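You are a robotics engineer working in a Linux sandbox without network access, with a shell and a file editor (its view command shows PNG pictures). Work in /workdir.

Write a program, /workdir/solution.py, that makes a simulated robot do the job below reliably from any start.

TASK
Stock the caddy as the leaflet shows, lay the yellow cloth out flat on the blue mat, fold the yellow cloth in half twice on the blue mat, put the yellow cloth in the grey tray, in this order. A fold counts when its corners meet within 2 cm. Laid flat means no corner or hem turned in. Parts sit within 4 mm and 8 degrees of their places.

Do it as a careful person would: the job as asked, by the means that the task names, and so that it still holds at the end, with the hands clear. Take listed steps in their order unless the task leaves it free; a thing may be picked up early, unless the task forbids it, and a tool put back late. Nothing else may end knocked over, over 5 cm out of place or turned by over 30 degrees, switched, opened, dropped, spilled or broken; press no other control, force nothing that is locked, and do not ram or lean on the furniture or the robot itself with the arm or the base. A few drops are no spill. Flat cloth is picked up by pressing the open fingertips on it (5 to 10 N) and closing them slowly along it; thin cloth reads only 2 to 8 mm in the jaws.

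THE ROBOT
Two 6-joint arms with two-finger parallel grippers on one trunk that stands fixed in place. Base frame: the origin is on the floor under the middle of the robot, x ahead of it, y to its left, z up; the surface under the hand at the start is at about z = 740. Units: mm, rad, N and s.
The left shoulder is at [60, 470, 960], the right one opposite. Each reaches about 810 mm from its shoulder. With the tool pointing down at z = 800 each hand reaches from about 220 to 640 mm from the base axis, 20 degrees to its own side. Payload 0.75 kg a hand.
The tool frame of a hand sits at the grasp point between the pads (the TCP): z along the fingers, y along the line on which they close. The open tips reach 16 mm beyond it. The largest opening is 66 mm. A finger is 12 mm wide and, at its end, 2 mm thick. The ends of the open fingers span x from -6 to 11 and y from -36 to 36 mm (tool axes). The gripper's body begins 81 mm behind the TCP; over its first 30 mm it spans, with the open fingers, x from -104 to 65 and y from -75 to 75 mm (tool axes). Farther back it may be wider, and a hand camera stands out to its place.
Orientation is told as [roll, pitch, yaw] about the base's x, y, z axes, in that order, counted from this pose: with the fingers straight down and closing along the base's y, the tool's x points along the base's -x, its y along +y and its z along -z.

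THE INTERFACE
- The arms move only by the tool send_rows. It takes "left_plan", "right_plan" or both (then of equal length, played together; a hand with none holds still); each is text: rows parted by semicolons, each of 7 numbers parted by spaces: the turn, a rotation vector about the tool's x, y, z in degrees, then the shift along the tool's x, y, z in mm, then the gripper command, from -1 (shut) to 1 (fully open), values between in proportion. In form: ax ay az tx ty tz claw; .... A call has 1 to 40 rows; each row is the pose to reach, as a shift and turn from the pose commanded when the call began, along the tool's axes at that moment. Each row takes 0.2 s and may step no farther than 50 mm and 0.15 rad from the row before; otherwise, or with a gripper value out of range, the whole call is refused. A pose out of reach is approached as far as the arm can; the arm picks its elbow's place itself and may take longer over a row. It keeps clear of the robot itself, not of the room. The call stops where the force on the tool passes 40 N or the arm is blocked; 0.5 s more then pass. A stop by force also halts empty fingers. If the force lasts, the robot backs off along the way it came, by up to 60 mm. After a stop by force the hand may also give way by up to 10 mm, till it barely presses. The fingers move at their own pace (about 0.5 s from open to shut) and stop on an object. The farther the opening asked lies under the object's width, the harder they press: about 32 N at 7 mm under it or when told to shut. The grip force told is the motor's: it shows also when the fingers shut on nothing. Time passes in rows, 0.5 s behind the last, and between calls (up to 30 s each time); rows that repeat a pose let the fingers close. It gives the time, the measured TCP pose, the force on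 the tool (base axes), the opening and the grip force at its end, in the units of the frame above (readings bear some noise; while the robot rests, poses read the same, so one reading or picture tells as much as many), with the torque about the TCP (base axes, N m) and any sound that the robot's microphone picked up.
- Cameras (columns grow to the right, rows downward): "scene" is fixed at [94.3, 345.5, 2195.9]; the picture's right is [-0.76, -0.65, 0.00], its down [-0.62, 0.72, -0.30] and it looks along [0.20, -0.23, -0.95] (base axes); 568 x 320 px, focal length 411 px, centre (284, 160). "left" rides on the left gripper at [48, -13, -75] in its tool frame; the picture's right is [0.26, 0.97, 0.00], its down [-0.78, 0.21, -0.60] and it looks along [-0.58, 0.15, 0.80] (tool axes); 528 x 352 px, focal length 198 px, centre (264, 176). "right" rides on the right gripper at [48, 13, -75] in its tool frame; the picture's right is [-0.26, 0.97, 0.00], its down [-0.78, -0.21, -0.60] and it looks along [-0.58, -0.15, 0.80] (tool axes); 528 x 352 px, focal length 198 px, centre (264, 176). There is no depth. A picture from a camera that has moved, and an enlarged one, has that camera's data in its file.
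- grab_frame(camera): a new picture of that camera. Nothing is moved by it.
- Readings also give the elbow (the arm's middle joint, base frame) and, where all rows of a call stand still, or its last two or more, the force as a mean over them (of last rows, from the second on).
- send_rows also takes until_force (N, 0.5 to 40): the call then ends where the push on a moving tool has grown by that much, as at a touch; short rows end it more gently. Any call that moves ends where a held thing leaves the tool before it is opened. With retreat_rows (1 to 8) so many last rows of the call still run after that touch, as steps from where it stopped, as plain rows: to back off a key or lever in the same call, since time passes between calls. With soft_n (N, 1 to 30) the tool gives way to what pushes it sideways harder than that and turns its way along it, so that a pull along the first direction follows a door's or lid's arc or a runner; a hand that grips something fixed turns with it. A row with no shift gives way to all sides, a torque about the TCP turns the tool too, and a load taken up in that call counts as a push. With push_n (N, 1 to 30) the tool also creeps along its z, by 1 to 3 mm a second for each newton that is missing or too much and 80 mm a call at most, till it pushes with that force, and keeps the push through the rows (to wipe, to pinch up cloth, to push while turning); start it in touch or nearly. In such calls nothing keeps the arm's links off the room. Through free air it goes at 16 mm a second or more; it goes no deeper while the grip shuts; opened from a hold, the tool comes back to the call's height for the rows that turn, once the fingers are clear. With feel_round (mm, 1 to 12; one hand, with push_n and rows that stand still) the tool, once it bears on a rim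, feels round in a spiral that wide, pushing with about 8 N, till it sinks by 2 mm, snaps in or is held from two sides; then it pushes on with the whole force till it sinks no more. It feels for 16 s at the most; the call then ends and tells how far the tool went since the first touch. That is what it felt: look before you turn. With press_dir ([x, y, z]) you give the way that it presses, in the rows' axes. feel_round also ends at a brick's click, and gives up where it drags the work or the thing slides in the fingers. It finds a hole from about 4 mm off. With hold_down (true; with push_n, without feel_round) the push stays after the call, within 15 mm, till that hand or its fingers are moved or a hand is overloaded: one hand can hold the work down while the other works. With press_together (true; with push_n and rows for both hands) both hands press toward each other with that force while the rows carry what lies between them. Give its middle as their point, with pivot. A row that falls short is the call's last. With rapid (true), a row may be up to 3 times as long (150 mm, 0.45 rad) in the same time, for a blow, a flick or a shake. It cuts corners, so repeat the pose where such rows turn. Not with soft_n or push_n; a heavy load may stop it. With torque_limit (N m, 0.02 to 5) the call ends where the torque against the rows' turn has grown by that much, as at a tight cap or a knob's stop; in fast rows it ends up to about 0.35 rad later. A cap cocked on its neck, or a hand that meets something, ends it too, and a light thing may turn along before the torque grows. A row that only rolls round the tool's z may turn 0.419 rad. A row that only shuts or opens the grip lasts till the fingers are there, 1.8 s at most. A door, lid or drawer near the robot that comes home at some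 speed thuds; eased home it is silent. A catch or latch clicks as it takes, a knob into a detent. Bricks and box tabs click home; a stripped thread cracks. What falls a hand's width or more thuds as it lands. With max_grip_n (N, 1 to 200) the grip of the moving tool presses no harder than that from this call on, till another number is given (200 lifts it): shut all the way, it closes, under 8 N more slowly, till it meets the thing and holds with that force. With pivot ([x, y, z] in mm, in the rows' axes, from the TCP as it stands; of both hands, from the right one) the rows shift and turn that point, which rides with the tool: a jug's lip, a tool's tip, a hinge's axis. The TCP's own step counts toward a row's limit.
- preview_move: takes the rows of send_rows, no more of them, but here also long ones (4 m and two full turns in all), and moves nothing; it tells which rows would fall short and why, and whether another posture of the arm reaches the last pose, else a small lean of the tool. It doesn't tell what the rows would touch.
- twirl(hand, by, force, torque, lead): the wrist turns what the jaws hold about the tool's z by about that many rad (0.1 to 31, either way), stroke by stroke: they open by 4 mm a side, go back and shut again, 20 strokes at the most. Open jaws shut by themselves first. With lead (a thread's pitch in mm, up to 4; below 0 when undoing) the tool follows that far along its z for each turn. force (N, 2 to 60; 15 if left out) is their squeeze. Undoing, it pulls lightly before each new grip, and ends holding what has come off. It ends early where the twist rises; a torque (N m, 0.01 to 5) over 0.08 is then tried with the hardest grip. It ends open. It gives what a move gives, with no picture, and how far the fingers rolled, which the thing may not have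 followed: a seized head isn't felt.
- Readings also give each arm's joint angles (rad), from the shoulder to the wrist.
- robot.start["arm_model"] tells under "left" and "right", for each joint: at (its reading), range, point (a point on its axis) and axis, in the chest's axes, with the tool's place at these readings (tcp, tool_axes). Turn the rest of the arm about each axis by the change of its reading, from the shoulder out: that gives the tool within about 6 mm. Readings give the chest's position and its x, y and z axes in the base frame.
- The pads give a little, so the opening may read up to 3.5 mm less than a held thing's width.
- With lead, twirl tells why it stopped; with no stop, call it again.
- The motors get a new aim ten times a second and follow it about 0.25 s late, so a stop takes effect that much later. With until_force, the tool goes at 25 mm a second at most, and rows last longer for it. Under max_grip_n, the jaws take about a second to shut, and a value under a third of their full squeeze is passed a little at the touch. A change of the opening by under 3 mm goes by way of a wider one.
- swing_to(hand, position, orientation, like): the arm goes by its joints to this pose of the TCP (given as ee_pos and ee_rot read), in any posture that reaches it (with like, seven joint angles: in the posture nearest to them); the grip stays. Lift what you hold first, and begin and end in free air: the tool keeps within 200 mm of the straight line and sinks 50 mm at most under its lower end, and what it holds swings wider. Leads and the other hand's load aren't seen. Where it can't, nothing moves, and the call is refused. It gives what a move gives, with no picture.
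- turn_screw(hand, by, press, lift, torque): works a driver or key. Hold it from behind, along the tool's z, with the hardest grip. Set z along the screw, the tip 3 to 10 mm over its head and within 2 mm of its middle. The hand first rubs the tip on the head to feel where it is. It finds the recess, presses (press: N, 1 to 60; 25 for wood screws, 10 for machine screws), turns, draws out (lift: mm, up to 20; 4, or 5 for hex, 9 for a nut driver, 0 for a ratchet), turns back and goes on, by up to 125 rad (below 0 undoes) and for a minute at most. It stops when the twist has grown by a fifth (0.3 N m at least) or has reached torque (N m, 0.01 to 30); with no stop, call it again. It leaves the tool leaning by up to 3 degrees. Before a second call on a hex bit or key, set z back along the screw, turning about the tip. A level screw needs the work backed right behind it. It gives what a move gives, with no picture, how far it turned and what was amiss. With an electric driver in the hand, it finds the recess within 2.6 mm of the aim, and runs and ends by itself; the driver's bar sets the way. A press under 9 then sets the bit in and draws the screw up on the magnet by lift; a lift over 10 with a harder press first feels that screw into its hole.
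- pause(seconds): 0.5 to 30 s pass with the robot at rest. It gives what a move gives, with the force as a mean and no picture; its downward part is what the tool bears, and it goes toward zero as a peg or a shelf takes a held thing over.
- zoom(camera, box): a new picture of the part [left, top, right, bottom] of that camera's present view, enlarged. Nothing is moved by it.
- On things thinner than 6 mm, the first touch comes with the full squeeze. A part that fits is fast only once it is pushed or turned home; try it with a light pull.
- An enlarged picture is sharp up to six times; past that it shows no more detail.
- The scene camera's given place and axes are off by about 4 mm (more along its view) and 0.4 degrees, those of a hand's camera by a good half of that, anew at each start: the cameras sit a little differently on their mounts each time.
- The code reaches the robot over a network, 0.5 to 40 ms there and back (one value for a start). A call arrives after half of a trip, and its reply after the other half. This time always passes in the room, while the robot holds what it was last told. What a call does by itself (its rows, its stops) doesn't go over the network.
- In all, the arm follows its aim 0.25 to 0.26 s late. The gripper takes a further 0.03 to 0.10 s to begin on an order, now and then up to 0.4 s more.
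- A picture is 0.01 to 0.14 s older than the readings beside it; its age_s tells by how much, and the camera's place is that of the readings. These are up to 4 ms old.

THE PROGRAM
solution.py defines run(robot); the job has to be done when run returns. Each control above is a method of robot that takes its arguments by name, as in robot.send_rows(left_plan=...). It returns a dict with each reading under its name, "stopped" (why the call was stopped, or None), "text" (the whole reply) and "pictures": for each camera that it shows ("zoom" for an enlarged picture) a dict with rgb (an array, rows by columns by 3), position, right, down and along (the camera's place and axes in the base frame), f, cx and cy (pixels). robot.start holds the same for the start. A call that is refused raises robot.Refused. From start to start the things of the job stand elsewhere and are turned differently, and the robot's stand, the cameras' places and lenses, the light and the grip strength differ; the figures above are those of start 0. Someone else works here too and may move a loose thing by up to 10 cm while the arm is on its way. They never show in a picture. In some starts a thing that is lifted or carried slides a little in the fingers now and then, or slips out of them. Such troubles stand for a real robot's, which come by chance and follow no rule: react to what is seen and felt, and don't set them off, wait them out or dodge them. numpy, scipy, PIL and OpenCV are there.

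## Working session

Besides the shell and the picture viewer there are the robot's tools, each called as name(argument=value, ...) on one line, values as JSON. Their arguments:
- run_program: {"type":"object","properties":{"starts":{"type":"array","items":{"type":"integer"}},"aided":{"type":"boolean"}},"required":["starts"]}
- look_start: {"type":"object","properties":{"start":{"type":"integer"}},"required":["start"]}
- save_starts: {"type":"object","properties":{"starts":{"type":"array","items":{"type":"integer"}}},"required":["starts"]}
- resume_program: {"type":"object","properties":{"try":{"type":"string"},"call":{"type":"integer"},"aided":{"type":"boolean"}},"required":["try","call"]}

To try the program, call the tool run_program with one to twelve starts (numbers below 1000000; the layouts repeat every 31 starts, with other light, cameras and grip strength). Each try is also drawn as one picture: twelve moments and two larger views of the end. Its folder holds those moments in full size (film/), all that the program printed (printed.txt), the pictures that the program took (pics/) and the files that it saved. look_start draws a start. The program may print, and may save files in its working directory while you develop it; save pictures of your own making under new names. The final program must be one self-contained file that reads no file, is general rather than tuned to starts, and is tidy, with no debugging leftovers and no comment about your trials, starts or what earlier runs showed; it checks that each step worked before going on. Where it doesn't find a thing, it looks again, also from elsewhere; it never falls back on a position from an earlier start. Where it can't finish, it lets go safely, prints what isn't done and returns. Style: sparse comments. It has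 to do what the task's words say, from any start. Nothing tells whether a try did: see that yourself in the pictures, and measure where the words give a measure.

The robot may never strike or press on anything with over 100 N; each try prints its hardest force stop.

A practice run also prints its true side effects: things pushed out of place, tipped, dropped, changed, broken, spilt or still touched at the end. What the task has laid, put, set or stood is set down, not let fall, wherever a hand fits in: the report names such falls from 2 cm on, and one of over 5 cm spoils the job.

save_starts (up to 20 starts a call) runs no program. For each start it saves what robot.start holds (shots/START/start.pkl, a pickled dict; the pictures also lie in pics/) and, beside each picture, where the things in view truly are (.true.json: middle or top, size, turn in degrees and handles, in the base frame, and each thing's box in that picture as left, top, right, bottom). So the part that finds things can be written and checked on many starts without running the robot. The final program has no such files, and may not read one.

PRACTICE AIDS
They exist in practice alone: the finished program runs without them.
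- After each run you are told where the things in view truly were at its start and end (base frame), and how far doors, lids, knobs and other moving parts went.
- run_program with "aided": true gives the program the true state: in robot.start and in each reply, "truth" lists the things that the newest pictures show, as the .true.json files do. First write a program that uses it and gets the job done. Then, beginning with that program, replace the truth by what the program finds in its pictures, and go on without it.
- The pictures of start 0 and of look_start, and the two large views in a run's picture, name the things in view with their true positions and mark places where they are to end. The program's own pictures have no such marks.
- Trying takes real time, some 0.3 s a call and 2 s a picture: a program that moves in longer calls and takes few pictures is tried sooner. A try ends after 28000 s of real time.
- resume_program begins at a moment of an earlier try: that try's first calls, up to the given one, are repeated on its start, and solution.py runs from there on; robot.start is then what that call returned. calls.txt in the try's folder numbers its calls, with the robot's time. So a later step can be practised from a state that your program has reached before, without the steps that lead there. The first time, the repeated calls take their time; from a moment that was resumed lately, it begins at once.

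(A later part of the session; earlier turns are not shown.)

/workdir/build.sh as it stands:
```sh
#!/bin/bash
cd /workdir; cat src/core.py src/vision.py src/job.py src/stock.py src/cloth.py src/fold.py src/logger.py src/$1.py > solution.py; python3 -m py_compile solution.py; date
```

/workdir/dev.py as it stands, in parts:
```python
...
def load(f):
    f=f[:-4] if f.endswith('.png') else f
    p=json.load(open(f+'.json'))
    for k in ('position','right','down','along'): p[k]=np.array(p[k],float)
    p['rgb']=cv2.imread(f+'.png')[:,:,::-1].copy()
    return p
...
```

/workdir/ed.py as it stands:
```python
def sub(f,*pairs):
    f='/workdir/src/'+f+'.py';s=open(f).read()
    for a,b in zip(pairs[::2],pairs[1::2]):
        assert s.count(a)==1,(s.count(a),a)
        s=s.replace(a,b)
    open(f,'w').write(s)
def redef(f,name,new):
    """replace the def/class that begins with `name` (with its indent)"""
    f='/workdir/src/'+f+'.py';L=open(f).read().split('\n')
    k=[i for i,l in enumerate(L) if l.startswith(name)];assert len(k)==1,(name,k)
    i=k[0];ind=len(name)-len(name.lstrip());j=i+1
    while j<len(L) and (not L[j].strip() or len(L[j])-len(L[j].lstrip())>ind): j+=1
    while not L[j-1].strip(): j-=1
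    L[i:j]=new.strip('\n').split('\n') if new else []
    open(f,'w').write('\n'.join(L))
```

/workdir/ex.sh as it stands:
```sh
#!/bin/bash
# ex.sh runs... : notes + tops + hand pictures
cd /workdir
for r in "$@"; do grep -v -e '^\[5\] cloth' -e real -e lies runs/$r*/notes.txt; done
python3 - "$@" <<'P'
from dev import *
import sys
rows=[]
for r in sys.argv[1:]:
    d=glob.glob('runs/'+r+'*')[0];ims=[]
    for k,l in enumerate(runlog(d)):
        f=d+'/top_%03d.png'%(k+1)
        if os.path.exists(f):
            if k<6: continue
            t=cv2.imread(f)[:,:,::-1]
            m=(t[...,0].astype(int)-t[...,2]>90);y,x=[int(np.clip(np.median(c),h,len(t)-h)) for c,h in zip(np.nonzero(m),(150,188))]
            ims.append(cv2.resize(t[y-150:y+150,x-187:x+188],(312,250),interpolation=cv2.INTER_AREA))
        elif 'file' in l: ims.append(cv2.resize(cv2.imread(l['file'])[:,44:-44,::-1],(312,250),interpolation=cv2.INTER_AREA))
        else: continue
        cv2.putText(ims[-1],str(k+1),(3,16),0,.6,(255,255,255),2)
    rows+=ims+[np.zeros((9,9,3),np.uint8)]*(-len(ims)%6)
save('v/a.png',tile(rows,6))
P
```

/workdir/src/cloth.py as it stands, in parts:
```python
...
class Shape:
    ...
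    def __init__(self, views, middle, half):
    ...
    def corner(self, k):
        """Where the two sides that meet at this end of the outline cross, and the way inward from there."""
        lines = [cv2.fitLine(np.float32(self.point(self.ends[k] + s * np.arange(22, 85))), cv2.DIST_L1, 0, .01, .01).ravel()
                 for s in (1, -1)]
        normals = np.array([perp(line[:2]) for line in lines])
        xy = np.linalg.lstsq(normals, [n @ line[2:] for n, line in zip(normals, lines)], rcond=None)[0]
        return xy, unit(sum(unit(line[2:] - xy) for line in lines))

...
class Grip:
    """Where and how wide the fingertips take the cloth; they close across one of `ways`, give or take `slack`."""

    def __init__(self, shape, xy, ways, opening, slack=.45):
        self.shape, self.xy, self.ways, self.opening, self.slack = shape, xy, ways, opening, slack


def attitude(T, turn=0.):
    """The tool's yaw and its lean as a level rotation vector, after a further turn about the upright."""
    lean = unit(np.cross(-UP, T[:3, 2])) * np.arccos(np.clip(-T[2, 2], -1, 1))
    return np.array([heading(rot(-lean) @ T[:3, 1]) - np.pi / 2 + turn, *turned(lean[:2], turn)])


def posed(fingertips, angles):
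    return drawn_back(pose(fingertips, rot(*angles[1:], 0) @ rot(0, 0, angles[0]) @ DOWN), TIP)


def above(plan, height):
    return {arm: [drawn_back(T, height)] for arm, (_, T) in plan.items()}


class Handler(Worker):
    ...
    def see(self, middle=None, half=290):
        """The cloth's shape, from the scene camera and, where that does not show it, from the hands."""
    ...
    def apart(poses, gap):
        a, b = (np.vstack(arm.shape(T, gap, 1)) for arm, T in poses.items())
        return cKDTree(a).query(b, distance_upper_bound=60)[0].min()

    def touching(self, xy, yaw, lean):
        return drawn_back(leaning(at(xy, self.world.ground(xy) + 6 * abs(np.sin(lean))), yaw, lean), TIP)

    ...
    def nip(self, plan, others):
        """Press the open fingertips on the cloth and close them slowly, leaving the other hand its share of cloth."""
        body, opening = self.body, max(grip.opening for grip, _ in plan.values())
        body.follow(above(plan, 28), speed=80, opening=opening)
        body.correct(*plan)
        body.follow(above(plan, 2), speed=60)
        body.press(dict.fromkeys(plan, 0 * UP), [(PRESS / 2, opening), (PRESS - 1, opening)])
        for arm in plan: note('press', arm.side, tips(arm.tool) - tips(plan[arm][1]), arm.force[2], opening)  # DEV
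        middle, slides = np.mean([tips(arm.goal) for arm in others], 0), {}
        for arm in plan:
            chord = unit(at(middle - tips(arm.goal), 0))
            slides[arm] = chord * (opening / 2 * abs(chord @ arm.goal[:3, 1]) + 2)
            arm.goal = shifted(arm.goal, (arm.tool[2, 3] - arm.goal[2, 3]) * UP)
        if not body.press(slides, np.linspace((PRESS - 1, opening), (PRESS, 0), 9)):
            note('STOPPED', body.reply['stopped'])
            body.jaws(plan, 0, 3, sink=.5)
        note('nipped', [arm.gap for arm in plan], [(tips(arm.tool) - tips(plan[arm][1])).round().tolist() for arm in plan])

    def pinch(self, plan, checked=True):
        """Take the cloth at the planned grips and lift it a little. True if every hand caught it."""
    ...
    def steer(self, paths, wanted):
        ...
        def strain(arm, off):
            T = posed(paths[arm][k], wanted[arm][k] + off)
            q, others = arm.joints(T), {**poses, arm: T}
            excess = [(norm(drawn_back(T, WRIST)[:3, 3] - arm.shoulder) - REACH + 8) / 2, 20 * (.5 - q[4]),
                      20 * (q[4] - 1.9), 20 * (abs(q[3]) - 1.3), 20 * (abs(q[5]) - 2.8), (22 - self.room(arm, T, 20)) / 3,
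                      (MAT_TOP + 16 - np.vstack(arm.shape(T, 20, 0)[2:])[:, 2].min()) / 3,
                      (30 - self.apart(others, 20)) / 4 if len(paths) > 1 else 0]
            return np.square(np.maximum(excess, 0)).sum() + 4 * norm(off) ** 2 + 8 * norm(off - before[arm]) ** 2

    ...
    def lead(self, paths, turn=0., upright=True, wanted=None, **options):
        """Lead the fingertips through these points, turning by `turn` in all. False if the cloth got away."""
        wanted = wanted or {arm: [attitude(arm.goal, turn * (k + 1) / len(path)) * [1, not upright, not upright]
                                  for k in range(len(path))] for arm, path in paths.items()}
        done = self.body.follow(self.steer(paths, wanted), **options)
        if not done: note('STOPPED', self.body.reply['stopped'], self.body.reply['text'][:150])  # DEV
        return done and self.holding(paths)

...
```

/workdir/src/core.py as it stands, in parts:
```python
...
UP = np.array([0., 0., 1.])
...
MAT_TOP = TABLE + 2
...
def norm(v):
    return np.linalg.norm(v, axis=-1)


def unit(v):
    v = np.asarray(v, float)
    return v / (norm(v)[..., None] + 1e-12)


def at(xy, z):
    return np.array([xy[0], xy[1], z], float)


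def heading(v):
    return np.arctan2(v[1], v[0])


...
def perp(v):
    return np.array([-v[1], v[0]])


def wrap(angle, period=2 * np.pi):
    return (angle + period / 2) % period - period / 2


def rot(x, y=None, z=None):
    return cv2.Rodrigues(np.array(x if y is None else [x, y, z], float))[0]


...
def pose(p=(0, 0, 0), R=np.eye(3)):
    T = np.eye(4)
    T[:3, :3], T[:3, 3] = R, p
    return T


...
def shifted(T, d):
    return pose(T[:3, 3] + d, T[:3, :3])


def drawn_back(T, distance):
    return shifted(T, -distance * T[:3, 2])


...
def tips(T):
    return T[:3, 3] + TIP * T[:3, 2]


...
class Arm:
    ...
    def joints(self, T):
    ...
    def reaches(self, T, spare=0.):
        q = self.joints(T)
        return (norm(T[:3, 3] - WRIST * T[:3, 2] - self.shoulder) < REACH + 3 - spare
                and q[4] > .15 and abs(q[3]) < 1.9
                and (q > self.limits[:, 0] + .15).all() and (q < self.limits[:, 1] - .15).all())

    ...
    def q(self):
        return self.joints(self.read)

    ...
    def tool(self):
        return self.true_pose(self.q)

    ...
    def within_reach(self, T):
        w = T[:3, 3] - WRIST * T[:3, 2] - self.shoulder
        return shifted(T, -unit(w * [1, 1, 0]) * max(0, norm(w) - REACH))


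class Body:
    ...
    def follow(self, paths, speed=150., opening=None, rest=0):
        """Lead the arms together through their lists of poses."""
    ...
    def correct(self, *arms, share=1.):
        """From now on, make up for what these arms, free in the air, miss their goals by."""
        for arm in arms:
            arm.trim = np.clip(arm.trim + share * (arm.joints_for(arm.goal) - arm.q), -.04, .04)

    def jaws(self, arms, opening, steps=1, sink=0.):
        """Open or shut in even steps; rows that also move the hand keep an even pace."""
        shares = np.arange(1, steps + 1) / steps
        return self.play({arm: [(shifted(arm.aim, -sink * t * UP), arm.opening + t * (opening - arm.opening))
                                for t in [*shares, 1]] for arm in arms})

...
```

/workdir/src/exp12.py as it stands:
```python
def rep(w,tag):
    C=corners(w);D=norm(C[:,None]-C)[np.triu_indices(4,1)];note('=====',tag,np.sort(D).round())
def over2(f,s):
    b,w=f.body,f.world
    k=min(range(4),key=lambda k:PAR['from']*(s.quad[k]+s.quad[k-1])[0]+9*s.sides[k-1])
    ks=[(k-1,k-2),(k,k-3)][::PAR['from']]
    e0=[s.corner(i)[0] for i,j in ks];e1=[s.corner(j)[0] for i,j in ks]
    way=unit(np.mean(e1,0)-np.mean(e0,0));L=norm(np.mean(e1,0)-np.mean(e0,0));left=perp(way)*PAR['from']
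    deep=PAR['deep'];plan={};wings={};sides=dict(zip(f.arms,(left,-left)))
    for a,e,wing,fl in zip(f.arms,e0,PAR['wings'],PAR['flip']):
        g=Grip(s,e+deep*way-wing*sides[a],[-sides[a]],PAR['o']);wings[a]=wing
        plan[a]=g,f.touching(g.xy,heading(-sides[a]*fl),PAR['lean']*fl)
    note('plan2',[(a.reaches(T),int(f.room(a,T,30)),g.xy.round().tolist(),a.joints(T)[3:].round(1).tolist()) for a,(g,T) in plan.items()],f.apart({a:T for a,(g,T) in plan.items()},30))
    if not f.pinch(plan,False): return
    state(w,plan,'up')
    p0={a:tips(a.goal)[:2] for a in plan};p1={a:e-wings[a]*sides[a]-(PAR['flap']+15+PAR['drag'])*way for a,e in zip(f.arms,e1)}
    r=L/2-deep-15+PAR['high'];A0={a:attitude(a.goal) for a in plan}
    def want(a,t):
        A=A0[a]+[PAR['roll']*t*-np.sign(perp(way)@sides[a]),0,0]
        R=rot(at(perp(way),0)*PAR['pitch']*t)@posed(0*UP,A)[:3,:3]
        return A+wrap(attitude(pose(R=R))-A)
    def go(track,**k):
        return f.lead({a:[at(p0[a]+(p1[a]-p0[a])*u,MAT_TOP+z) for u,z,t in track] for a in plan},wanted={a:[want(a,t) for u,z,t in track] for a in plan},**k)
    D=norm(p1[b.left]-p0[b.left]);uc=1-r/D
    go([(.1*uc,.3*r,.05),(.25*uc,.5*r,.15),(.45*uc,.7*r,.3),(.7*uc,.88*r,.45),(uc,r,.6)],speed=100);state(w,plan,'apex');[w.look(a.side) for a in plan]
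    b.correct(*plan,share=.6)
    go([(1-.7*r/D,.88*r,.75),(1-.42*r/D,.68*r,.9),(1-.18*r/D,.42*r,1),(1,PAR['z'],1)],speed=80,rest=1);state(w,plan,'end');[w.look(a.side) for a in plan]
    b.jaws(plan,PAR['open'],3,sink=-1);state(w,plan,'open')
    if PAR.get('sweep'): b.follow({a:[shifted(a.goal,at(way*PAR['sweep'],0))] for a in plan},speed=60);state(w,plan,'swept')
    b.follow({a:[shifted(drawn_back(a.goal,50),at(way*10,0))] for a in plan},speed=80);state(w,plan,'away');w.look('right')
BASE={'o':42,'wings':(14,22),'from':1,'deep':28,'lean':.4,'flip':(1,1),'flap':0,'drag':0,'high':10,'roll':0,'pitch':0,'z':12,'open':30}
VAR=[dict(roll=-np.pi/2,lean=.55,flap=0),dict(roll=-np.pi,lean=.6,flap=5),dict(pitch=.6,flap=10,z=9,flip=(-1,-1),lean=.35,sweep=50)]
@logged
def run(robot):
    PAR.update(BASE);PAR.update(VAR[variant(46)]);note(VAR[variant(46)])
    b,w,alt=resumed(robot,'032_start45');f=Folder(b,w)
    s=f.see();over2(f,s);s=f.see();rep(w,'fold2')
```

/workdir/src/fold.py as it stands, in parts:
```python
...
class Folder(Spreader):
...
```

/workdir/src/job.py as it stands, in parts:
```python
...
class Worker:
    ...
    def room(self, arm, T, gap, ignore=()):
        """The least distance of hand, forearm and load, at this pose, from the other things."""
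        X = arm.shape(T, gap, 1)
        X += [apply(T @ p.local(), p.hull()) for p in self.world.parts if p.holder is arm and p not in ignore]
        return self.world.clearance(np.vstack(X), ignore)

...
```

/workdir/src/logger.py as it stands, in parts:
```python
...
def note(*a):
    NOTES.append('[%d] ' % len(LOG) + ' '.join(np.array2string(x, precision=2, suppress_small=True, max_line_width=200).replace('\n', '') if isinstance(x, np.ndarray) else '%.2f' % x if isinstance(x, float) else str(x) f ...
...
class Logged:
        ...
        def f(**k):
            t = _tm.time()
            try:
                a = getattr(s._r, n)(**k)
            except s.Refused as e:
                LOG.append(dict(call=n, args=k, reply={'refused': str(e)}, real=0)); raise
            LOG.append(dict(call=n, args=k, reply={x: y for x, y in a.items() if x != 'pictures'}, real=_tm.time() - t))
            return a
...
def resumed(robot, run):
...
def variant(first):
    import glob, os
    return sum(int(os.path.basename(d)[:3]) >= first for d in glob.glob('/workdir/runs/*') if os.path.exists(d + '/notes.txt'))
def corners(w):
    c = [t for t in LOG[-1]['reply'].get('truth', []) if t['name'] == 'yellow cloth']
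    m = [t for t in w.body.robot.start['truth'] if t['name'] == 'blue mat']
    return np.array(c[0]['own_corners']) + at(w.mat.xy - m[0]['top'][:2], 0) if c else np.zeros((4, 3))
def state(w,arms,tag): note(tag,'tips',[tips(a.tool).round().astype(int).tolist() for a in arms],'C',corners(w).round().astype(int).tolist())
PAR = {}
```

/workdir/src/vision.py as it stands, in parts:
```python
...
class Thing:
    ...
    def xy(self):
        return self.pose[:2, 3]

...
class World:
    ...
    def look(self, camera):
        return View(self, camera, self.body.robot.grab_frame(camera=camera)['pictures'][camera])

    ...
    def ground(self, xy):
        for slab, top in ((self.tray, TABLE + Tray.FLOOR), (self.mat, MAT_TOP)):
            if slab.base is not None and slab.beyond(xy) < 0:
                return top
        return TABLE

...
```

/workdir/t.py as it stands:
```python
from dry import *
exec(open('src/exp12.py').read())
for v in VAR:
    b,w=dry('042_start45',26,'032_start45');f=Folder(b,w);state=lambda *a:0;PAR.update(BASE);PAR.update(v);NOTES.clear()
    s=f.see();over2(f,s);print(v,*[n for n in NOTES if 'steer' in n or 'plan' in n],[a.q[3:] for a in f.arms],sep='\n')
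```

```bash
cd /workdir && python3 - <<'P'
from ed import *
sub('cloth',"""    def __init__(self, shape, xy, ways, opening, slack=.45):
        self.shape, self.xy, self.ways, self.opening, self.slack = shape, xy, ways, opening, slack
""","""    def __init__(self, shape, xy, ways, opening, slack=.45, slide=(0, 0)):
        self.shape, self.xy, self.ways, self.opening, self.slack, self.slide = shape, xy, ways, opening, slack, slide
""",
"return {arm: [drawn_back(T, height)] for arm, (_, T) in plan.items()}","return {arm: [shifted(T, height * UP)] for arm, (_, T) in plan.items()}",
"self.world.ground(xy) + 6 * abs(np.sin(lean))","self.world.ground(xy) + max(10 * np.sin(lean), -6 * np.sin(lean))",
"slides[arm] = chord * (opening / 2 * abs(chord @ arm.goal[:3, 1]) + 2)","slides[arm] = chord * (opening / 2 * abs(chord @ arm.goal[:3, 1]) + 1) + at(plan[arm][0].slide, 0)")
open('src/exp12.py','w').write('''
def rep(w,tag):
    C=corners(w);D=norm(C[:,None]-C)[np.triu_indices(4,1)];note('=====',tag,np.sort(D).round())
def over2(f,s):
    b,w=f.body,f.world
    k=min(range(4),key=lambda k:(s.quad[k]+s.quad[k-1])[0]+9*s.sides[k-1])
    ks=[(k-1,k-2),(k,k-3)]
    e0=[s.corner(i)[0] for i,j in ks];e1=[s.corner(j)[0] for i,j in ks]
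    way=unit(np.mean(e1,0)-np.mean(e0,0));L=norm(np.mean(e1,0)-np.mean(e0,0));left=perp(way)
    deep,o=PAR['deep'],PAR['o'];plan={};wings={};sides=dict(zip(f.arms,(left,-left)))
    for a,e,wing,fl,ln in zip(f.arms,e0,PAR['wings'],PAR['flip'],PAR['lean']):
        g=Grip(s,e+deep*way-wing*sides[a],[-sides[a]],o,slide=way*o/2*PAR['slide']);wings[a]=wing
        plan[a]=g,f.touching(g.xy,heading(-sides[a]*fl),ln*fl)
    note('plan2',[(a.reaches(T),int(f.room(a,T,30)),g.xy.round().tolist(),a.joints(T)[3:].round(1).tolist()) for a,(g,T) in plan.items()],f.apart({a:T for a,(g,T) in plan.items()},o))
    if not f.pinch(plan,False): return
    state(w,plan,'up')
    base=deep+o/2
    p0={a:tips(a.goal)[:2] for a in plan};p1={a:e-wings[a]*sides[a]-(base+PAR['short'])*way for a,e in zip(f.arms,e1)}
    r=L/2-base+PAR['high'];A0={a:attitude(a.goal) for a in plan}
    def want(a,t):
        return A0[a]+wrap(attitude(pose(R=rot(at(perp(way),0)*t)@posed(0*UP,A0[a])[:3,:3]))-A0[a])
    def go(tag,track,**k):
        f.lead({a:[at(p0[a]+(p1[a]-p0[a])*(1+u/D),MAT_TOP+z) for u,z,t in track] for a in plan},wanted={a:[want(a,t) for u,z,t in track] for a in plan},**k)
        state(w,plan,tag)
    D=norm(p1[b.left]-p0[b.left])
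    go('apex',[(-.95*D,.3*r,0),(-.87*D,.5*r,0),(-.77*D,.7*r,0),(-.65*D,.88*r,0),(-.5*D,r,0)],speed=100)
    b.correct(*plan,share=.6)
    go('end',[(-.35*D,.88*r,0),(-.21*D,.68*r,0),(-.09*D,.42*r,0),(0,PAR['z'],0)],speed=80,rest=1)
    m=PAR['mode']
    if m==1:
        b.jaws(plan,30,3);state(w,plan,'open')
        go('raised',[(0,45,0),(-25,50,-.2)],speed=80);w.look('right')
        go('behind',[(-42,40,-.3),(-42,12,-.3)],speed=80,opening=1);w.look('right')
        go('half',[(0,11,-.3)],speed=60);w.look('right')
        go('swept',[(base,11,-.3),(base+15,25,-.3)],speed=60)
    if m==2:
        go('open',[(0,18,0),(0,26,0)],speed=30,opening=62);w.look('right')
        go('half',[(10,14,0),(30,12,-.1)],speed=60);w.look('right')
        go('swept',[(base+30,12,-.2),(base+40,25,-.2)],speed=60)
    if m==3:
        go('open',[(0,18,0),(0,27,0)],speed=30,opening=56);w.look('right')
        b.jaws(plan,0,5);state(w,plan,'shut');note([a.gap for a in plan]);w.look('right')
        go('laid',[(20,25,0),(base-8,12,.2)],speed=60);w.look('right')
        b.jaws(plan,20,3);state(w,plan,'open')
        go('swept',[(base+10,14,.1),(base+20,25,0)],speed=60)
    b.follow({a:[drawn_back(a.goal,50)] for a in plan},speed=80);state(w,plan,'away');w.look('right')
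BASE={'o':42,'wings':(17,25),'deep':28,'lean':(.4,.3),'flip':(-1,-1),'short':0,'high':10,'z':14,'slide':1}
VAR=[dict(mode=1),dict(mode=2),dict(mode=3)]
@logged
def run(robot):
    PAR.update(BASE);PAR.update(VAR[variant(49)]);note(VAR[variant(49)])
    b,w,alt=resumed(robot,'032_start45');f=Folder(b,w)
    s=f.see();over2(f,s);s=f.see();rep(w,'fold2')
''')
P
./build.sh exp12 && python3 t.py
```

```text
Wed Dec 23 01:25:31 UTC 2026
{'mode': 1}
[0] plan2 [(np.True_, 46, [298.0, 29.0], [-0.5, 0.5, -2.0]), (np.True_, 36, [294.0, -67.0], [0.3, 0.5, 2.4])] 33.01
[0] steer room [60, 60] apart 32.67 short [0, 0] end [[0, -1, 0], [0, 0, 0]]
[0] steer room [60, 60] apart 38.52 short [0, 0] end [[0, -1, 0], [0, 0, 0]]
[0] steer room [60, 60] apart 40.66 short [0, 0] end [[0, -1, 0], [0, 0, 0]]
[0] steer room [60, 60] apart 39.47 short [0, 0] end [[1, -1, 1], [0, 0, 3]]
[0] steer room [60, 60] apart 41.65 short [0, 0] end [[1, -1, 1], [0, 0, 2]]
[0] steer room [60, 60] apart 44.30 short [0, 0] end [[1, -1, -2], [0, 0, 2]]
[array([-0.16,  0.74, -1.95]), array([0.12, 0.73, 2.14])]
{'mode': 2}
[0] plan2 [(np.True_, 46, [298.0, 29.0], [-0.5, 0.5, -2.0]), (np.True_, 36, [294.0, -67.0], [0.3, 0.5, 2.4])] 33.01
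[0] steer room [60, 60] apart 32.67 short [0, 0] end [[0, -1, 0], [0, 0, 0]]
[0] steer room [60, 60] apart 38.52 short [0, 0] end [[0, -1, 0], [0, 0, 0]]
[0] steer room [60, 60] apart 42.01 short [0, 0] end [[0, -1, 0], [0, 0, 0]]
[0] steer room [60, 60] apart 42.48 short [0, 0] end [[0, -1, -2], [0, 0, 0]]
[0] steer room [60, 59] apart 48.00 short [0, 0] end [[1, -7, -11], [0, 0, 2]]
[array([-0.31,  0.62, -1.81]), array([0.2 , 0.96, 2.09])]
{'mode': 3}
[0] plan2 [(np.True_, 46, [298.0, 29.0], [-0.5, 0.5, -2.0]), (np.True_, 36, [294.0, -67.0], [0.3, 0.5, 2.4])] 33.01
[0] steer room [60, 60] apart 32.67 short [0, 0] end [[0, -1, 0], [0, 0, 0]]
[0] steer room [60, 60] apart 38.52 short [0, 0] end [[0, -1, 0], [0, 0, 0]]
[0] steer room [60, 60] apart 42.01 short [0, 0] end [[0, -1, 0], [0, 0, 0]]
[0] steer room [60, 60] apart 42.31 short [0, 0] end [[0, -10, -16], [0, 8, 0]]
[0] steer room [60, 52] apart inf short [0, 0] end [[1, -13, -12], [0, 5, 0]]
[array([-0.53,  0.77, -1.7 ]), array([0.4 , 1.12, 2.  ])]
```

resume_program(try="042_start45", call=302, aided=true)

```text
start 45: the program ran to its end; ended at 500 s after 25 calls; force stops 0; side effects: none; picture: runs/049_start45/film.png
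truly, at the start (base frame, mm): cleaning caddy middle [335.0, 417.0, 757.0], turned 80.0 degrees; alcohol dispenser middle [383.0, 232.0, 789.0], turned -150.0 degrees; flux remover can middle [557.0, 330.0, 802.0], turned -53.0 degrees; lacquer bottle middle [452.0, 410.0, 786.0], turned -99.0 degrees; swab tube middle [566.0, 34.0, 794.0], turned 178.0 degrees; flux bottle middle [463.0, 266.0, 790.0], turned -80.0 degrees; solder tube middle [603.0, 207.0, 780.0], turned -58.0 degrees; yellow cloth middle [613.0, -384.0, 758.0], its own corners [[575.0, -414.0, 741.0], [633.0, -459.0, 743.0], [700.0, -308.0, 741.0], [555.0, -353.0, 746.0]], 27% lying open; blue mat top [425.0, -40.0, 742.0], turned -90.0 degrees; clean tray top [358.0, -375.0, 744.0], turned -90.0 degrees; grey tray middle [358.0, -375.0, 750.0], turned -90.0 degrees
truly, at the end (base frame, mm): cleaning caddy middle [335.0, 417.0, 757.0], turned 80.0 degrees; alcohol dispenser middle [299.0, 361.0, 794.0], turned -137.0 degrees; flux remover can middle [310.0, 429.0, 807.0], turned -107.0 degrees; lacquer bottle middle [318.0, 486.0, 791.0], turned 169.0 degrees; swab tube middle [360.0, 351.0, 797.0], turned 64.0 degrees; flux bottle middle [371.0, 417.0, 795.0], turned -62.0 degrees; solder tube middle [382.0, 476.0, 785.0], turned -45.0 degrees; yellow cloth middle [544.0, -43.0, 748.0], its own corners [[558.0, -112.0, 768.0], [579.0, -101.0, 745.0], [591.0, -119.0, 743.0], [557.0, -101.0, 762.0]], 22% lying open; blue mat top [425.0, -40.0, 742.0], turned -90.0 degrees; clean tray top [358.0, -375.0, 744.0], turned -90.0 degrees; grey tray middle [358.0, -375.0, 750.0], turned -90.0 degrees
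```

resume_program(try="042_start45", call=302, aided=true)

```text
start 45: the program ran to its end; ended at 487 s after 22 calls; force stops 0; side effects: none; picture: runs/050_start45/film.png
truly, at the start (base frame, mm): cleaning caddy middle [335.0, 417.0, 757.0], turned 80.0 degrees; alcohol dispenser middle [383.0, 232.0, 789.0], turned -150.0 degrees; flux remover can middle [557.0, 330.0, 802.0], turned -53.0 degrees; lacquer bottle middle [452.0, 410.0, 786.0], turned -99.0 degrees; swab tube middle [566.0, 34.0, 794.0], turned 178.0 degrees; flux bottle middle [463.0, 266.0, 790.0], turned -80.0 degrees; solder tube middle [603.0, 207.0, 780.0], turned -58.0 degrees; yellow cloth middle [613.0, -384.0, 758.0], its own corners [[575.0, -414.0, 741.0], [633.0, -459.0, 743.0], [700.0, -308.0, 741.0], [555.0, -353.0, 746.0]], 27% lying open; blue mat top [425.0, -40.0, 742.0], turned -90.0 degrees; clean tray top [358.0, -375.0, 744.0], turned -90.0 degrees; grey tray middle [358.0, -375.0, 750.0], turned -90.0 degrees
truly, at the end (base frame, mm): cleaning caddy middle [335.0, 417.0, 757.0], turned 80.0 degrees; alcohol dispenser middle [299.0, 361.0, 794.0], turned -137.0 degrees; flux remover can middle [310.0, 429.0, 807.0], turned -107.0 degrees; lacquer bottle middle [318.0, 486.0, 791.0], turned 169.0 degrees; swab tube middle [360.0, 351.0, 797.0], turned 64.0 degrees; flux bottle middle [371.0, 417.0, 795.0], turned -62.0 degrees; solder tube middle [382.0, 476.0, 785.0], turned -45.0 degrees; yellow cloth middle [555.0, -47.0, 748.0], its own corners [[528.0, -116.0, 750.0], [555.0, -119.0, 744.0], [555.0, -135.0, 743.0], [518.0, -98.0, 749.0]], 21% lying open; blue mat top [425.0, -40.0, 742.0], turned -90.0 degrees; clean tray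 top [358.0, -375.0, 744.0], turned -90.0 degrees; grey tray middle [358.0, -375.0, 750.0], turned -90.0 degrees
```

resume_program(try="042_start45", call=302, aided=true)

```text
start 45: the program ran to its end; ended at 497 s after 25 calls; force stops 0; side effects: none; picture: runs/051_start45/film.png
truly, at the start (base frame, mm): cleaning caddy middle [335.0, 417.0, 757.0], turned 80.0 degrees; alcohol dispenser middle [383.0, 232.0, 789.0], turned -150.0 degrees; flux remover can middle [557.0, 330.0, 802.0], turned -53.0 degrees; lacquer bottle middle [452.0, 410.0, 786.0], turned -99.0 degrees; swab tube middle [566.0, 34.0, 794.0], turned 178.0 degrees; flux bottle middle [463.0, 266.0, 790.0], turned -80.0 degrees; solder tube middle [603.0, 207.0, 780.0], turned -58.0 degrees; yellow cloth middle [613.0, -384.0, 758.0], its own corners [[575.0, -414.0, 741.0], [633.0, -459.0, 743.0], [700.0, -308.0, 741.0], [555.0, -353.0, 746.0]], 27% lying open; blue mat top [425.0, -40.0, 742.0], turned -90.0 degrees; clean tray top [358.0, -375.0, 744.0], turned -90.0 degrees; grey tray middle [358.0, -375.0, 750.0], turned -90.0 degrees
truly, at the end (base frame, mm): cleaning caddy middle [335.0, 417.0, 757.0], turned 80.0 degrees; alcohol dispenser middle [299.0, 361.0, 794.0], turned -137.0 degrees; flux remover can middle [310.0, 429.0, 807.0], turned -107.0 degrees; lacquer bottle middle [318.0, 486.0, 791.0], turned 169.0 degrees; swab tube middle [360.0, 351.0, 797.0], turned 64.0 degrees; flux bottle middle [371.0, 417.0, 795.0], turned -62.0 degrees; solder tube middle [382.0, 476.0, 785.0], turned -45.0 degrees; yellow cloth middle [504.0, -46.0, 747.0], its own corners [[528.0, -109.0, 761.0], [544.0, -114.0, 744.0], [554.0, -126.0, 743.0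], [520.0, -104.0, 763.0]], 24% lying open; blue mat top [425.0, -40.0, 742.0], turned -90.0 degrees; clean tray top [358.0, -375.0, 744.0], turned -90.0 degrees; grey tray middle [358.0, -375.0, 750.0], turned -90.0 degrees
```

```bash
cd /workdir && ./ex.sh 049 050 051 | grep -v -e steer -e site -e plan2
```

```text
[0] {'mode': 1}
[9] press left [ 2.35 -1.5   2.73] 17.50 42
[9] press right [0.88 0.19 0.37] 12.70 42
[10] nipped [3.5, 3.5] [[11.0, -10.0, 3.0], [10.0, 4.0, 0.0]]
[11] up tips [[318, 24, 763], [315, -67, 764]] C [[309, -88, 773], [523, -99, 745], [529, -116, 743], [311, -90, 759]]
[12] apex tips [[409, 17, 841], [405, -77, 844]] C [[398, -99, 853], [521, -101, 745], [525, -118, 743], [401, -100, 837]]
[13] end tips [[503, 10, 756], [495, -82, 756]] C [[490, -104, 767], [521, -99, 743], [530, -117, 743], [490, -105, 750]]
[14] open tips [[506, 14, 753], [500, -84, 754]] C [[492, -115, 752], [523, -98, 745], [532, -116, 743], [485, -100, 748]]
[15] raised tips [[477, 10, 791], [469, -82, 790]] C [[475, -108, 755], [523, -98, 745], [532, -117, 743], [477, -97, 749]]
[17] behind tips [[462, 14, 755], [454, -80, 753]] C [[475, -108, 755], [523, -98, 745], [532, -117, 743], [477, -97, 749]]
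[19] half tips [[506, 15, 753], [497, -88, 752]] C [[492, -108, 751], [531, -100, 745], [539, -119, 743], [496, -97, 746]]
[21] swept tips [[568, 10, 764], [560, -97, 767]] C [[556, -112, 766], [575, -101, 744], [587, -119, 743], [554, -102, 760]]
[22] away tips [[554, 31, 805], [547, -109, 811]] C [[554, -112, 768], [575, -101, 745], [587, -119, 743], [553, -101, 762]]
[25] cloth [[ 554 -111  768] [ 575 -100  745] [ 587 -118  743] [ 553 -100  762]] 0.22 775.00 area 128.97 [12 33 21 42]
[25] ===== fold2 [13. 22. 28. 33. 42. 43.]
[0] {'mode': 2}
[9] press left [0.99 0.7  2.9 ] 16.70 42
[9] press right [0.24 0.79 0.16] 12.70 42
[10] nipped [4.3, 3.5] [[9.0, -6.0, 3.0], [9.0, 6.0, 0.0]]
[11] up tips [[320, 23, 766], [314, -66, 764]] C [[308, -93, 761], [524, -97, 745], [529, -114, 743], [295, -81, 743]]
[12] apex tips [[408, 19, 840], [404, -77, 845]] C [[397, -102, 835], [522, -99, 745], [526, -116, 743], [391, -86, 816]]
[13] end tips [[503, 10, 756], [495, -83, 755]] C [[486, -109, 746], [521, -100, 744], [525, -117, 743], [469, -93, 752]]
[14] open tips [[504, 16, 764], [496, -88, 766]] C [[483, -103, 746], [523, -102, 744], [526, -118, 743], [474, -93, 747]]
[16] half tips [[535, 10, 753], [523, -92, 749]] C [[491, -105, 743], [527, -106, 744], [530, -121, 743], [483, -93, 744]]
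[18] swept tips [[595, 8, 769], [584, -97, 768]] C [[535, -119, 751], [551, -119, 744], [551, -135, 743], [514, -98, 748]]
[19] away tips [[576, 31, 804], [573, -112, 812]] C [[524, -116, 750], [551, -119, 744], [551, -135, 743], [514, -98, 749]]
[22] cloth [[ 524 -115  750] [ 551 -118  744] [ 551 -134  743] [ 514  -97  749]] 0.21 770.00 area 124.39 [20 27 16 52]
[22] ===== fold2 [16. 21. 28. 34. 43. 53.]
[0] {'mode': 3}
[9] press left [-0.99  1.73  2.93] 19.40 42
[9] press right [-1.51 -1.56  0.27] 14.90 42
[10] nipped [4.7, 3.5] [[8.0, -6.0, 3.0], [7.0, 0.0, 0.0]]
[11] up tips [[318, 24, 765], [315, -66, 765]] C [[312, -90, 766], [528, -102, 745], [533, -119, 743], [312, -91, 762]]
[12] apex tips [[409, 20, 839], [405, -78, 844]] C [[400, -103, 844], [528, -102, 745], [534, -119, 743], [400, -102, 839]]
[13] end tips [[504, 13, 755], [495, -83, 756]] C [[491, -108, 757], [528, -104, 744], [534, -120, 743], [491, -107, 750]]
[14] open tips [[503, 17, 765], [495, -87, 767]] C [[473, -104, 751], [530, -102, 744], [536, -118, 743], [474, -101, 751]]
[16] shut tips [[504, 17, 768], [496, -88, 770]] C [[487, -105, 751], [529, -103, 745], [536, -118, 743], [486, -101, 748]]
[16] [1.6, 2.3]
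[18] laid tips [[544, 10, 755], [536, -92, 756]] C [[518, -107, 747], [540, -109, 743], [548, -123, 743], [517, -103, 747]]
[20] open tips [[546, 12, 750], [536, -92, 754]] C [[511, -105, 749], [540, -111, 744], [550, -123, 743], [512, -103, 749]]
[21] swept tips [[571, 7, 765], [562, -95, 764]] C [[524, -109, 761], [540, -114, 744], [550, -126, 743], [516, -105, 763]]
[22] away tips [[563, 37, 805], [562, -116, 812]] C [[524, -109, 761], [540, -114, 744], [550, -126, 743], [516, -104, 763]]
[25] cloth [[ 524 -108  761] [ 540 -113  744] [ 550 -125  743] [ 516 -103  763]] 0.24 765.00 area 134.62 [ 9 23 15 45]
[25] ===== fold2 [10. 16. 24. 32. 36. 45.]
```

View /workdir/v/a.png

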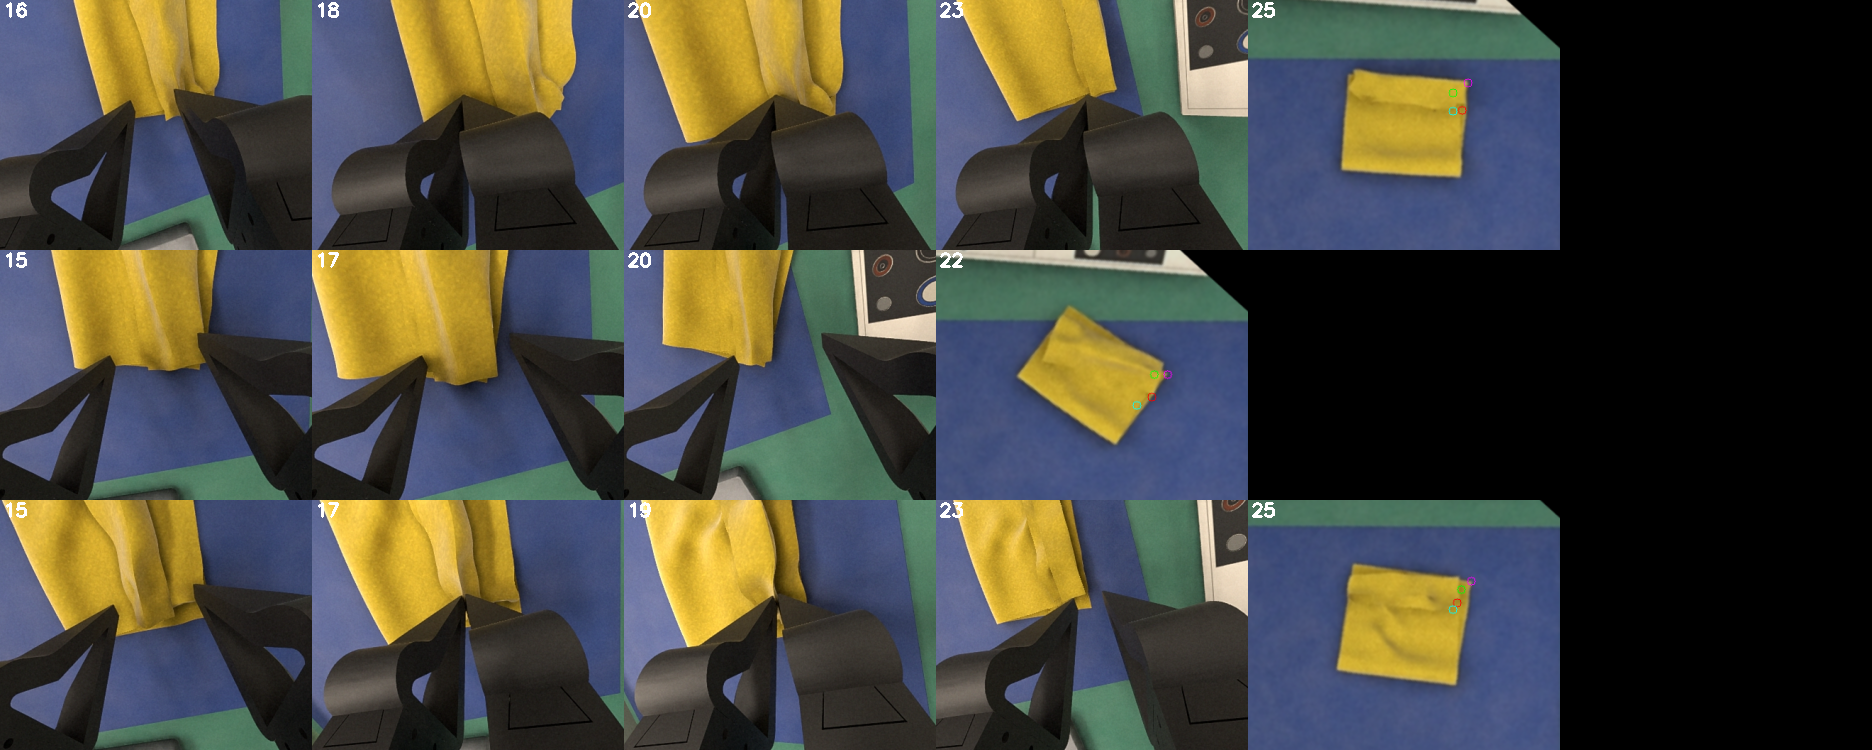

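```bash
cd /workdir; grep -h -e tips -e ===== runs/028*/notes.txt runs/029*/notes.txt runs/030*/notes.txt runs/042*/notes.txt | cut -c1-170
```

```text
[12] up tips [[370, 0, 764], [297, -60, 762]] C [[280, -57, 754], [266, -50, 749], [415, -244, 743], [428, -242, 744]]
[13] hang tips [[311, -40, 1000], [310, -138, 998]] C [[297, -150, 992], [283, -156, 996], [318, -162, 774], [318, -137, 761]]
[14] apex tips [[473, -45, 859], [470, -131, 859]] C [[459, -146, 851], [445, -156, 854], [319, -158, 745], [335, -146, 743]]
[17] near tips [[385, -49, 786], [389, -131, 783]] C [[379, -147, 774], [365, -157, 774], [321, -157, 745], [335, -146, 743]]
[20] laid tips [[384, -48, 751], [368, -124, 749]] C [[356, -136, 745], [342, -146, 746], [319, -153, 745], [333, -142, 743]]
[21] open tips [[384, -47, 747], [371, -124, 751]] C [[341, -137, 744], [328, -142, 744], [308, -151, 746], [323, -141, 742]]
[12] up tips [[253, 41, 764], [267, -220, 765]] C [[249, 46, 774], [517, 55, 744], [532, -221, 748], [263, -225, 776]]
[13] hang tips [[254, -130, 1031], [472, -273, 1036]] C [[244, -127, 1037], [262, -157, 772], [494, -290, 791], [474, -280, 1047]]
[14] apex tips [[339, -1, 887], [552, -141, 883]] C [[330, 2, 894], [273, -132, 755], [512, -258, 747], [552, -148, 894]]
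[15] mid tips [[303, -58, 832], [521, -196, 830]] C [[294, -55, 839], [273, -132, 756], [512, -257, 747], [522, -203, 841]]
[18] z38 tips [[280, -92, 781], [497, -232, 781]] C [[272, -89, 789], [273, -132, 756], [512, -257, 747], [497, -239, 792]]
[21] z8 tips [[289, -136, 751], [520, -242, 751]] C [[281, -133, 758], [274, -141, 745], [522, -261, 745], [520, -249, 762]]
[22] open tips [[289, -137, 751], [520, -242, 751]] C [[280, -126, 757], [274, -140, 743], [522, -262, 746], [521, -249, 764]]
[25] ===== fold1 [ 10.  13. 276. 277. 280. 281.]
[33] up tips [[357, -44, 776], [305, -140, 770]] C [[292, -140, 747], [289, -150, 746], [499, -263, 743], [496, -257, 753]]
[36] hang tips [[247, -68, 1024], [248, -180, 1017]] C [[238, -185, 993], [241, -194, 990], [240, -169, 770], [251, -203, 788]]
[37] apex tips [[403, -79, 889], [400, -168, 883]] C [[389, -173, 859], [391, -183, 857], [254, -176, 745], [300, -205, 743]]
[38] mid tips [[340, -80, 826], [340, -168, 825]] C [[331, -172, 800], [333, -181, 798], [255, -176, 745], [300, -205, 743]]
[41] z38 tips [[303, -80, 785], [301, -168, 782]] C [[292, -172, 757], [293, -182, 755], [253, -178, 746], [300, -205, 743]]
[44] z8 tips [[317, -83, 754], [273, -153, 755]] C [[261, -163, 755], [258, -168, 744], [218, -134, 746], [255, -176, 743]]
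[45] open tips [[317, -85, 754], [274, -155, 752]] C [[245, -156, 745], [251, -167, 743], [220, -135, 747], [255, -180, 743]]
[48] ===== fold2 [14. 14. 27. 32. 45. 58.]
[55] up tips [[264, -133, 763]] C [[264, -155, 778], [253, -157, 786], [203, -143, 746], [241, -185, 743]]
[57] hang tips [[332, -124, 937]] C [[332, -147, 952], [323, -150, 961], [225, -175, 746], [272, -199, 743]]
[60] laid tips [[319, -469, 754]] C [[333, -487, 770], [329, -496, 779], [359, -298, 759], [386, -304, 755]]
[65] ===== tray [ 15.  28. 210. 210. 224. 225.]
[13] up tips [[260, 91, 764], [278, -160, 764]] C [[258, 105, 762], [273, -169, 759], [526, -159, 753], [503, 123, 743]]
[14] hang tips [[266, -104, 1018], [510, -121, 1013]] C [[252, -105, 1014], [519, -126, 1005], [528, -103, 761], [250, -105, 770]]
[15] apex tips [[275, 46, 878], [514, 26, 871]] C [[261, 45, 875], [524, 22, 865], [537, -106, 743], [257, -100, 745]]
[16] mid tips [[268, -17, 824], [519, -32, 823]] C [[254, -18, 820], [529, -37, 817], [537, -106, 743], [257, -100, 745]]
[19] z38 tips [[276, -57, 780], [529, -56, 782]] C [[262, -58, 776], [539, -62, 776], [541, -107, 743], [261, -100, 745]]
[22] z8 tips [[277, -78, 751], [531, -82, 750]] C [[264, -80, 746], [540, -87, 743], [543, -112, 743], [265, -106, 744]]
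[23] open tips [[275, -83, 755], [533, -83, 751]] C [[264, -88, 751], [541, -95, 744], [546, -114, 743], [264, -97, 746]]
[26] ===== fold1 [  9.  18. 276. 276. 282. 283.]
```

```bash
cd /workdir && cat > src/exp12.py <<'P'
def rep(w,tag):
    C=corners(w);D=norm(C[:,None]-C)[np.triu_indices(4,1)];note('=====',tag,np.sort(D).round())
def over2(f,s):
    b,w=f.body,f.world
    k=min(range(4),key=lambda k:PAR['from']*(s.quad[k]+s.quad[k-1])[0]+9*s.sides[k-1])
    ks=[(k-1,k-2),(k,k-3)][::PAR['from']]
    e0=[s.corner(i)[0] for i,j in ks];e1=[s.corner(j)[0] for i,j in ks]
    way=unit(np.mean(e1,0)-np.mean(e0,0));L=norm(np.mean(e1,0)-np.mean(e0,0));left=perp(way)*PAR['from']
    deep,o=PAR['deep'],PAR['o'];plan={};wings={};sides=dict(zip(f.arms,(left,-left)))
    for a,e,wing,fl,ln in zip(f.arms,e0,PAR['wings'],PAR['flip'],PAR['lean']):
        g=Grip(s,e+deep*way-wing*sides[a],[-sides[a]],o,slide=way*o/2*PAR['slide']);wings[a]=wing
        plan[a]=g,f.touching(g.xy,heading(-sides[a]*fl),ln*fl)
    note('plan2',[(a.reaches(T),int(f.room(a,T,30)),g.xy.round().tolist(),a.joints(T)[3:].round(1).tolist()) for a,(g,T) in plan.items()],f.apart({a:T for a,(g,T) in plan.items()},o))
    if not f.pinch(plan,False): return
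    state(w,plan,'up')
    b.follow({a:[a.within_reach(shifted(a.goal,at(-way*PAR['pull'],0)))] for a in plan})
    base=deep+o/2
    p0={a:tips(a.goal)[:2] for a in plan}
    D=L-2*base+PAR['more'];r=L/2-base+PAR['high'];A0={a:attitude(a.goal) for a in plan}
    def want(a,t):
        A=A0[a]*[1,1-t*PAR['up'],1-t*PAR['up']]+[PAR['roll']*t*-np.sign(perp(way)@sides[a]),0,0]
        return A+wrap(attitude(pose(R=rot(at(perp(way),0)*t*PAR['pitch'])@posed(0*UP,A)[:3,:3]))-A)
    def go(tag,track,**k):
        f.lead({a:[at(p0[a]+way*(D+u),MAT_TOP+z) for u,z,t in track] for a in plan},wanted={a:[want(a,t) for u,z,t in track] for a in plan},**k)
        state(w,plan,tag)
    go('apex',[(-.95*D,.3*r,0),(-.87*D,.5*r,.1),(-.77*D,.7*r,.25),(-.65*D,.88*r,.4),(-.5*D,r,.6)],speed=100)
    b.correct(*plan,share=.6)
    go('end',[(-.35*D,.88*r,.8),(-.21*D,.68*r,1),(-.09*D,max(.42*r,PAR['z']+5),1),(0,PAR['z'],1)],speed=80,rest=1);w.look('right');note('axes',[a.tool[:3,2].round(2).tolist() for a in plan])
    b.jaws(plan,PAR['open'],3);state(w,plan,'open');w.look('right')
    b.follow({a:[drawn_back(a.goal,15)] for a in plan},speed=40);state(w,plan,'back');w.look('right')
    b.follow({a:[shifted(drawn_back(a.goal,15),20*UP)] for a in plan},speed=60);state(w,plan,'away');w.look('right')
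BASE={'from':-1,'o':40,'wings':(17,32),'deep':24,'lean':(.6,.45),'flip':(-1,-1),'more':20,'high':12,'z':18,'slide':0,'pull':0,'pitch':.85,'up':.5,'roll':0,'open':14}
VAR=[dict(),dict(o=56,deep=12,z=35,more=15),dict(pitch=0,up=-.7,roll=-np.pi/2,more=25)]
@logged
def run(robot):
    PAR.update(BASE);PAR.update(VAR[variant(52)]);note(VAR[variant(52)])
    b,w,alt=resumed(robot,'032_start45');f=Folder(b,w)
    s=f.see();over2(f,s);s=f.see();rep(w,'fold2')
P
./build.sh exp12 && python3 t.py; grep -n "PLINTH" src/vision.py
```

```text
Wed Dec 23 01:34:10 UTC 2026
{}
[0] plan2 [(np.False_, 60, [528.0, 11.0], [-0.6, 1.0, -1.8]), (np.True_, 60, [521.0, -83.0], [0.5, 0.8, 1.9])] inf
[0] steer room [60, 60] apart 31.03 short [0, 0] end [[0, 1, 8], [0, 0, 4]]
[0] steer room [59, 16] apart 27.59 short [0, 0] end [[6, 0, 44], [-4, 1, 24]]
[array([-0.38,  0.58, -2.  ]), array([-0.62,  0.49, -3.  ])]
{'o': 56, 'deep': 12, 'z': 35, 'more': 15}
[0] plan2 [(np.False_, 60, [540.0, 10.0], [-0.6, 1.1, -1.9]), (np.True_, 60, [533.0, -84.0], [0.5, 0.9, 2.0])] inf
[0] steer room [60, 60] apart 35.25 short [0, 0] end [[0, 1, 8], [0, 0, 2]]
[0] steer room [60, 15] apart 24.28 short [0, 0] end [[4, 6, 44], [0, -7, 16]]
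[array([-0.16,  0.77, -2.2 ]), array([-0.76,  0.77, -2.95])]
{'pitch': 0, 'up': -0.7, 'roll': -1.5707963267948966, 'more': 25}
[0] plan2 [(np.False_, 60, [528.0, 11.0], [-0.6, 1.0, -1.8]), (np.True_, 60, [521.0, -83.0], [0.5, 0.8, 1.9])] inf
[0] steer room [60, 60] apart inf short [0, 0] end [[0, 0, 0], [0, 0, 0]]
[0] steer room [60, 60] apart inf short [0, 0] end [[2, 17, 5], [-4, -8, 8]]
[array([-1.09,  0.7 ,  0.23]), array([1.09, 0.53, 0.02])]
337:PLINTH = 178., 845.
517:        least = min(60., np.maximum(X[:, 0] - PLINTH[0], X[:, 2] - PLINTH[1]).min())
```

```bash
cd /workdir && python3 - <<'P'
from ed import *
sub('cloth',"20 * (.5 - q[4]),","20 * (.42 - q[4]),","20 * (abs(q[3]) - 1.3)","20 * (abs(q[3]) - 1.85)")
sub('exp12',"'lean':(.6,.45)","'lean':(.7,.3)")
P
./build.sh exp12 && python3 t.py; python3 - <<'P'
import pickle
s=pickle.load(open('/workdir/shots/0/start.pkl','rb'));print(s['arm_model']['left']['range'])
P
```

```text
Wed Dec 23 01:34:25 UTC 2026
{}
[0] plan2 [(np.False_, 60, [528.0, 11.0], [-0.8, 1.0, -1.7]), (np.True_, 60, [521.0, -83.0], [0.3, 1.0, 2.1])] inf
[0] steer room [60, 60] apart 31.64 short [0, 0] end [[0, 0, 8], [2, 0, 4]]
[0] steer room [55, 16] apart 32.76 short [0, 0] end [[1, -15, 42], [-2, 7, 25]]
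[array([-1.39,  0.43, -0.84]), array([-0.63,  0.47, -2.99])]
{'o': 56, 'deep': 12, 'z': 35, 'more': 15}
[0] plan2 [(np.False_, 60, [540.0, 10.0], [-0.7, 1.0, -1.7]), (np.True_, 60, [533.0, -84.0], [0.3, 1.0, 2.1])] inf
[0] steer room [60, 60] apart 32.41 short [0, 0] end [[0, 0, 6], [0, 0, 4]]
[0] steer room [60, 20] apart 29.38 short [0, 0] end [[1, 0, 42], [0, 5, 21]]
[array([-0.39,  0.56, -1.88]), array([-0.7 ,  0.55, -2.97])]
{'pitch': 0, 'up': -0.7, 'roll': -1.5707963267948966, 'more': 25}
[0] plan2 [(np.False_, 60, [528.0, 11.0], [-0.8, 1.0, -1.7]), (np.True_, 60, [521.0, -83.0], [0.3, 1.0, 2.1])] inf
[0] steer room [60, 60] apart inf short [0, 0] end [[0, 0, 0], [0, 0, 0]]
[0] steer room [60, 56] apart inf short [0, 0] end [[3, 18, 0], [-4, 11, 0]]
[array([-1.52,  0.65,  0.68]), array([ 1.53,  0.41, -0.43])]
[[-3.05433, 3.05433], [-1.81514, 1.22173], [0.0, 0.0], [0.03491, 3.10669], [-3.05433, 3.05433], [-1.8326, 2.19911], [-3.05433, 3.05433]]
```

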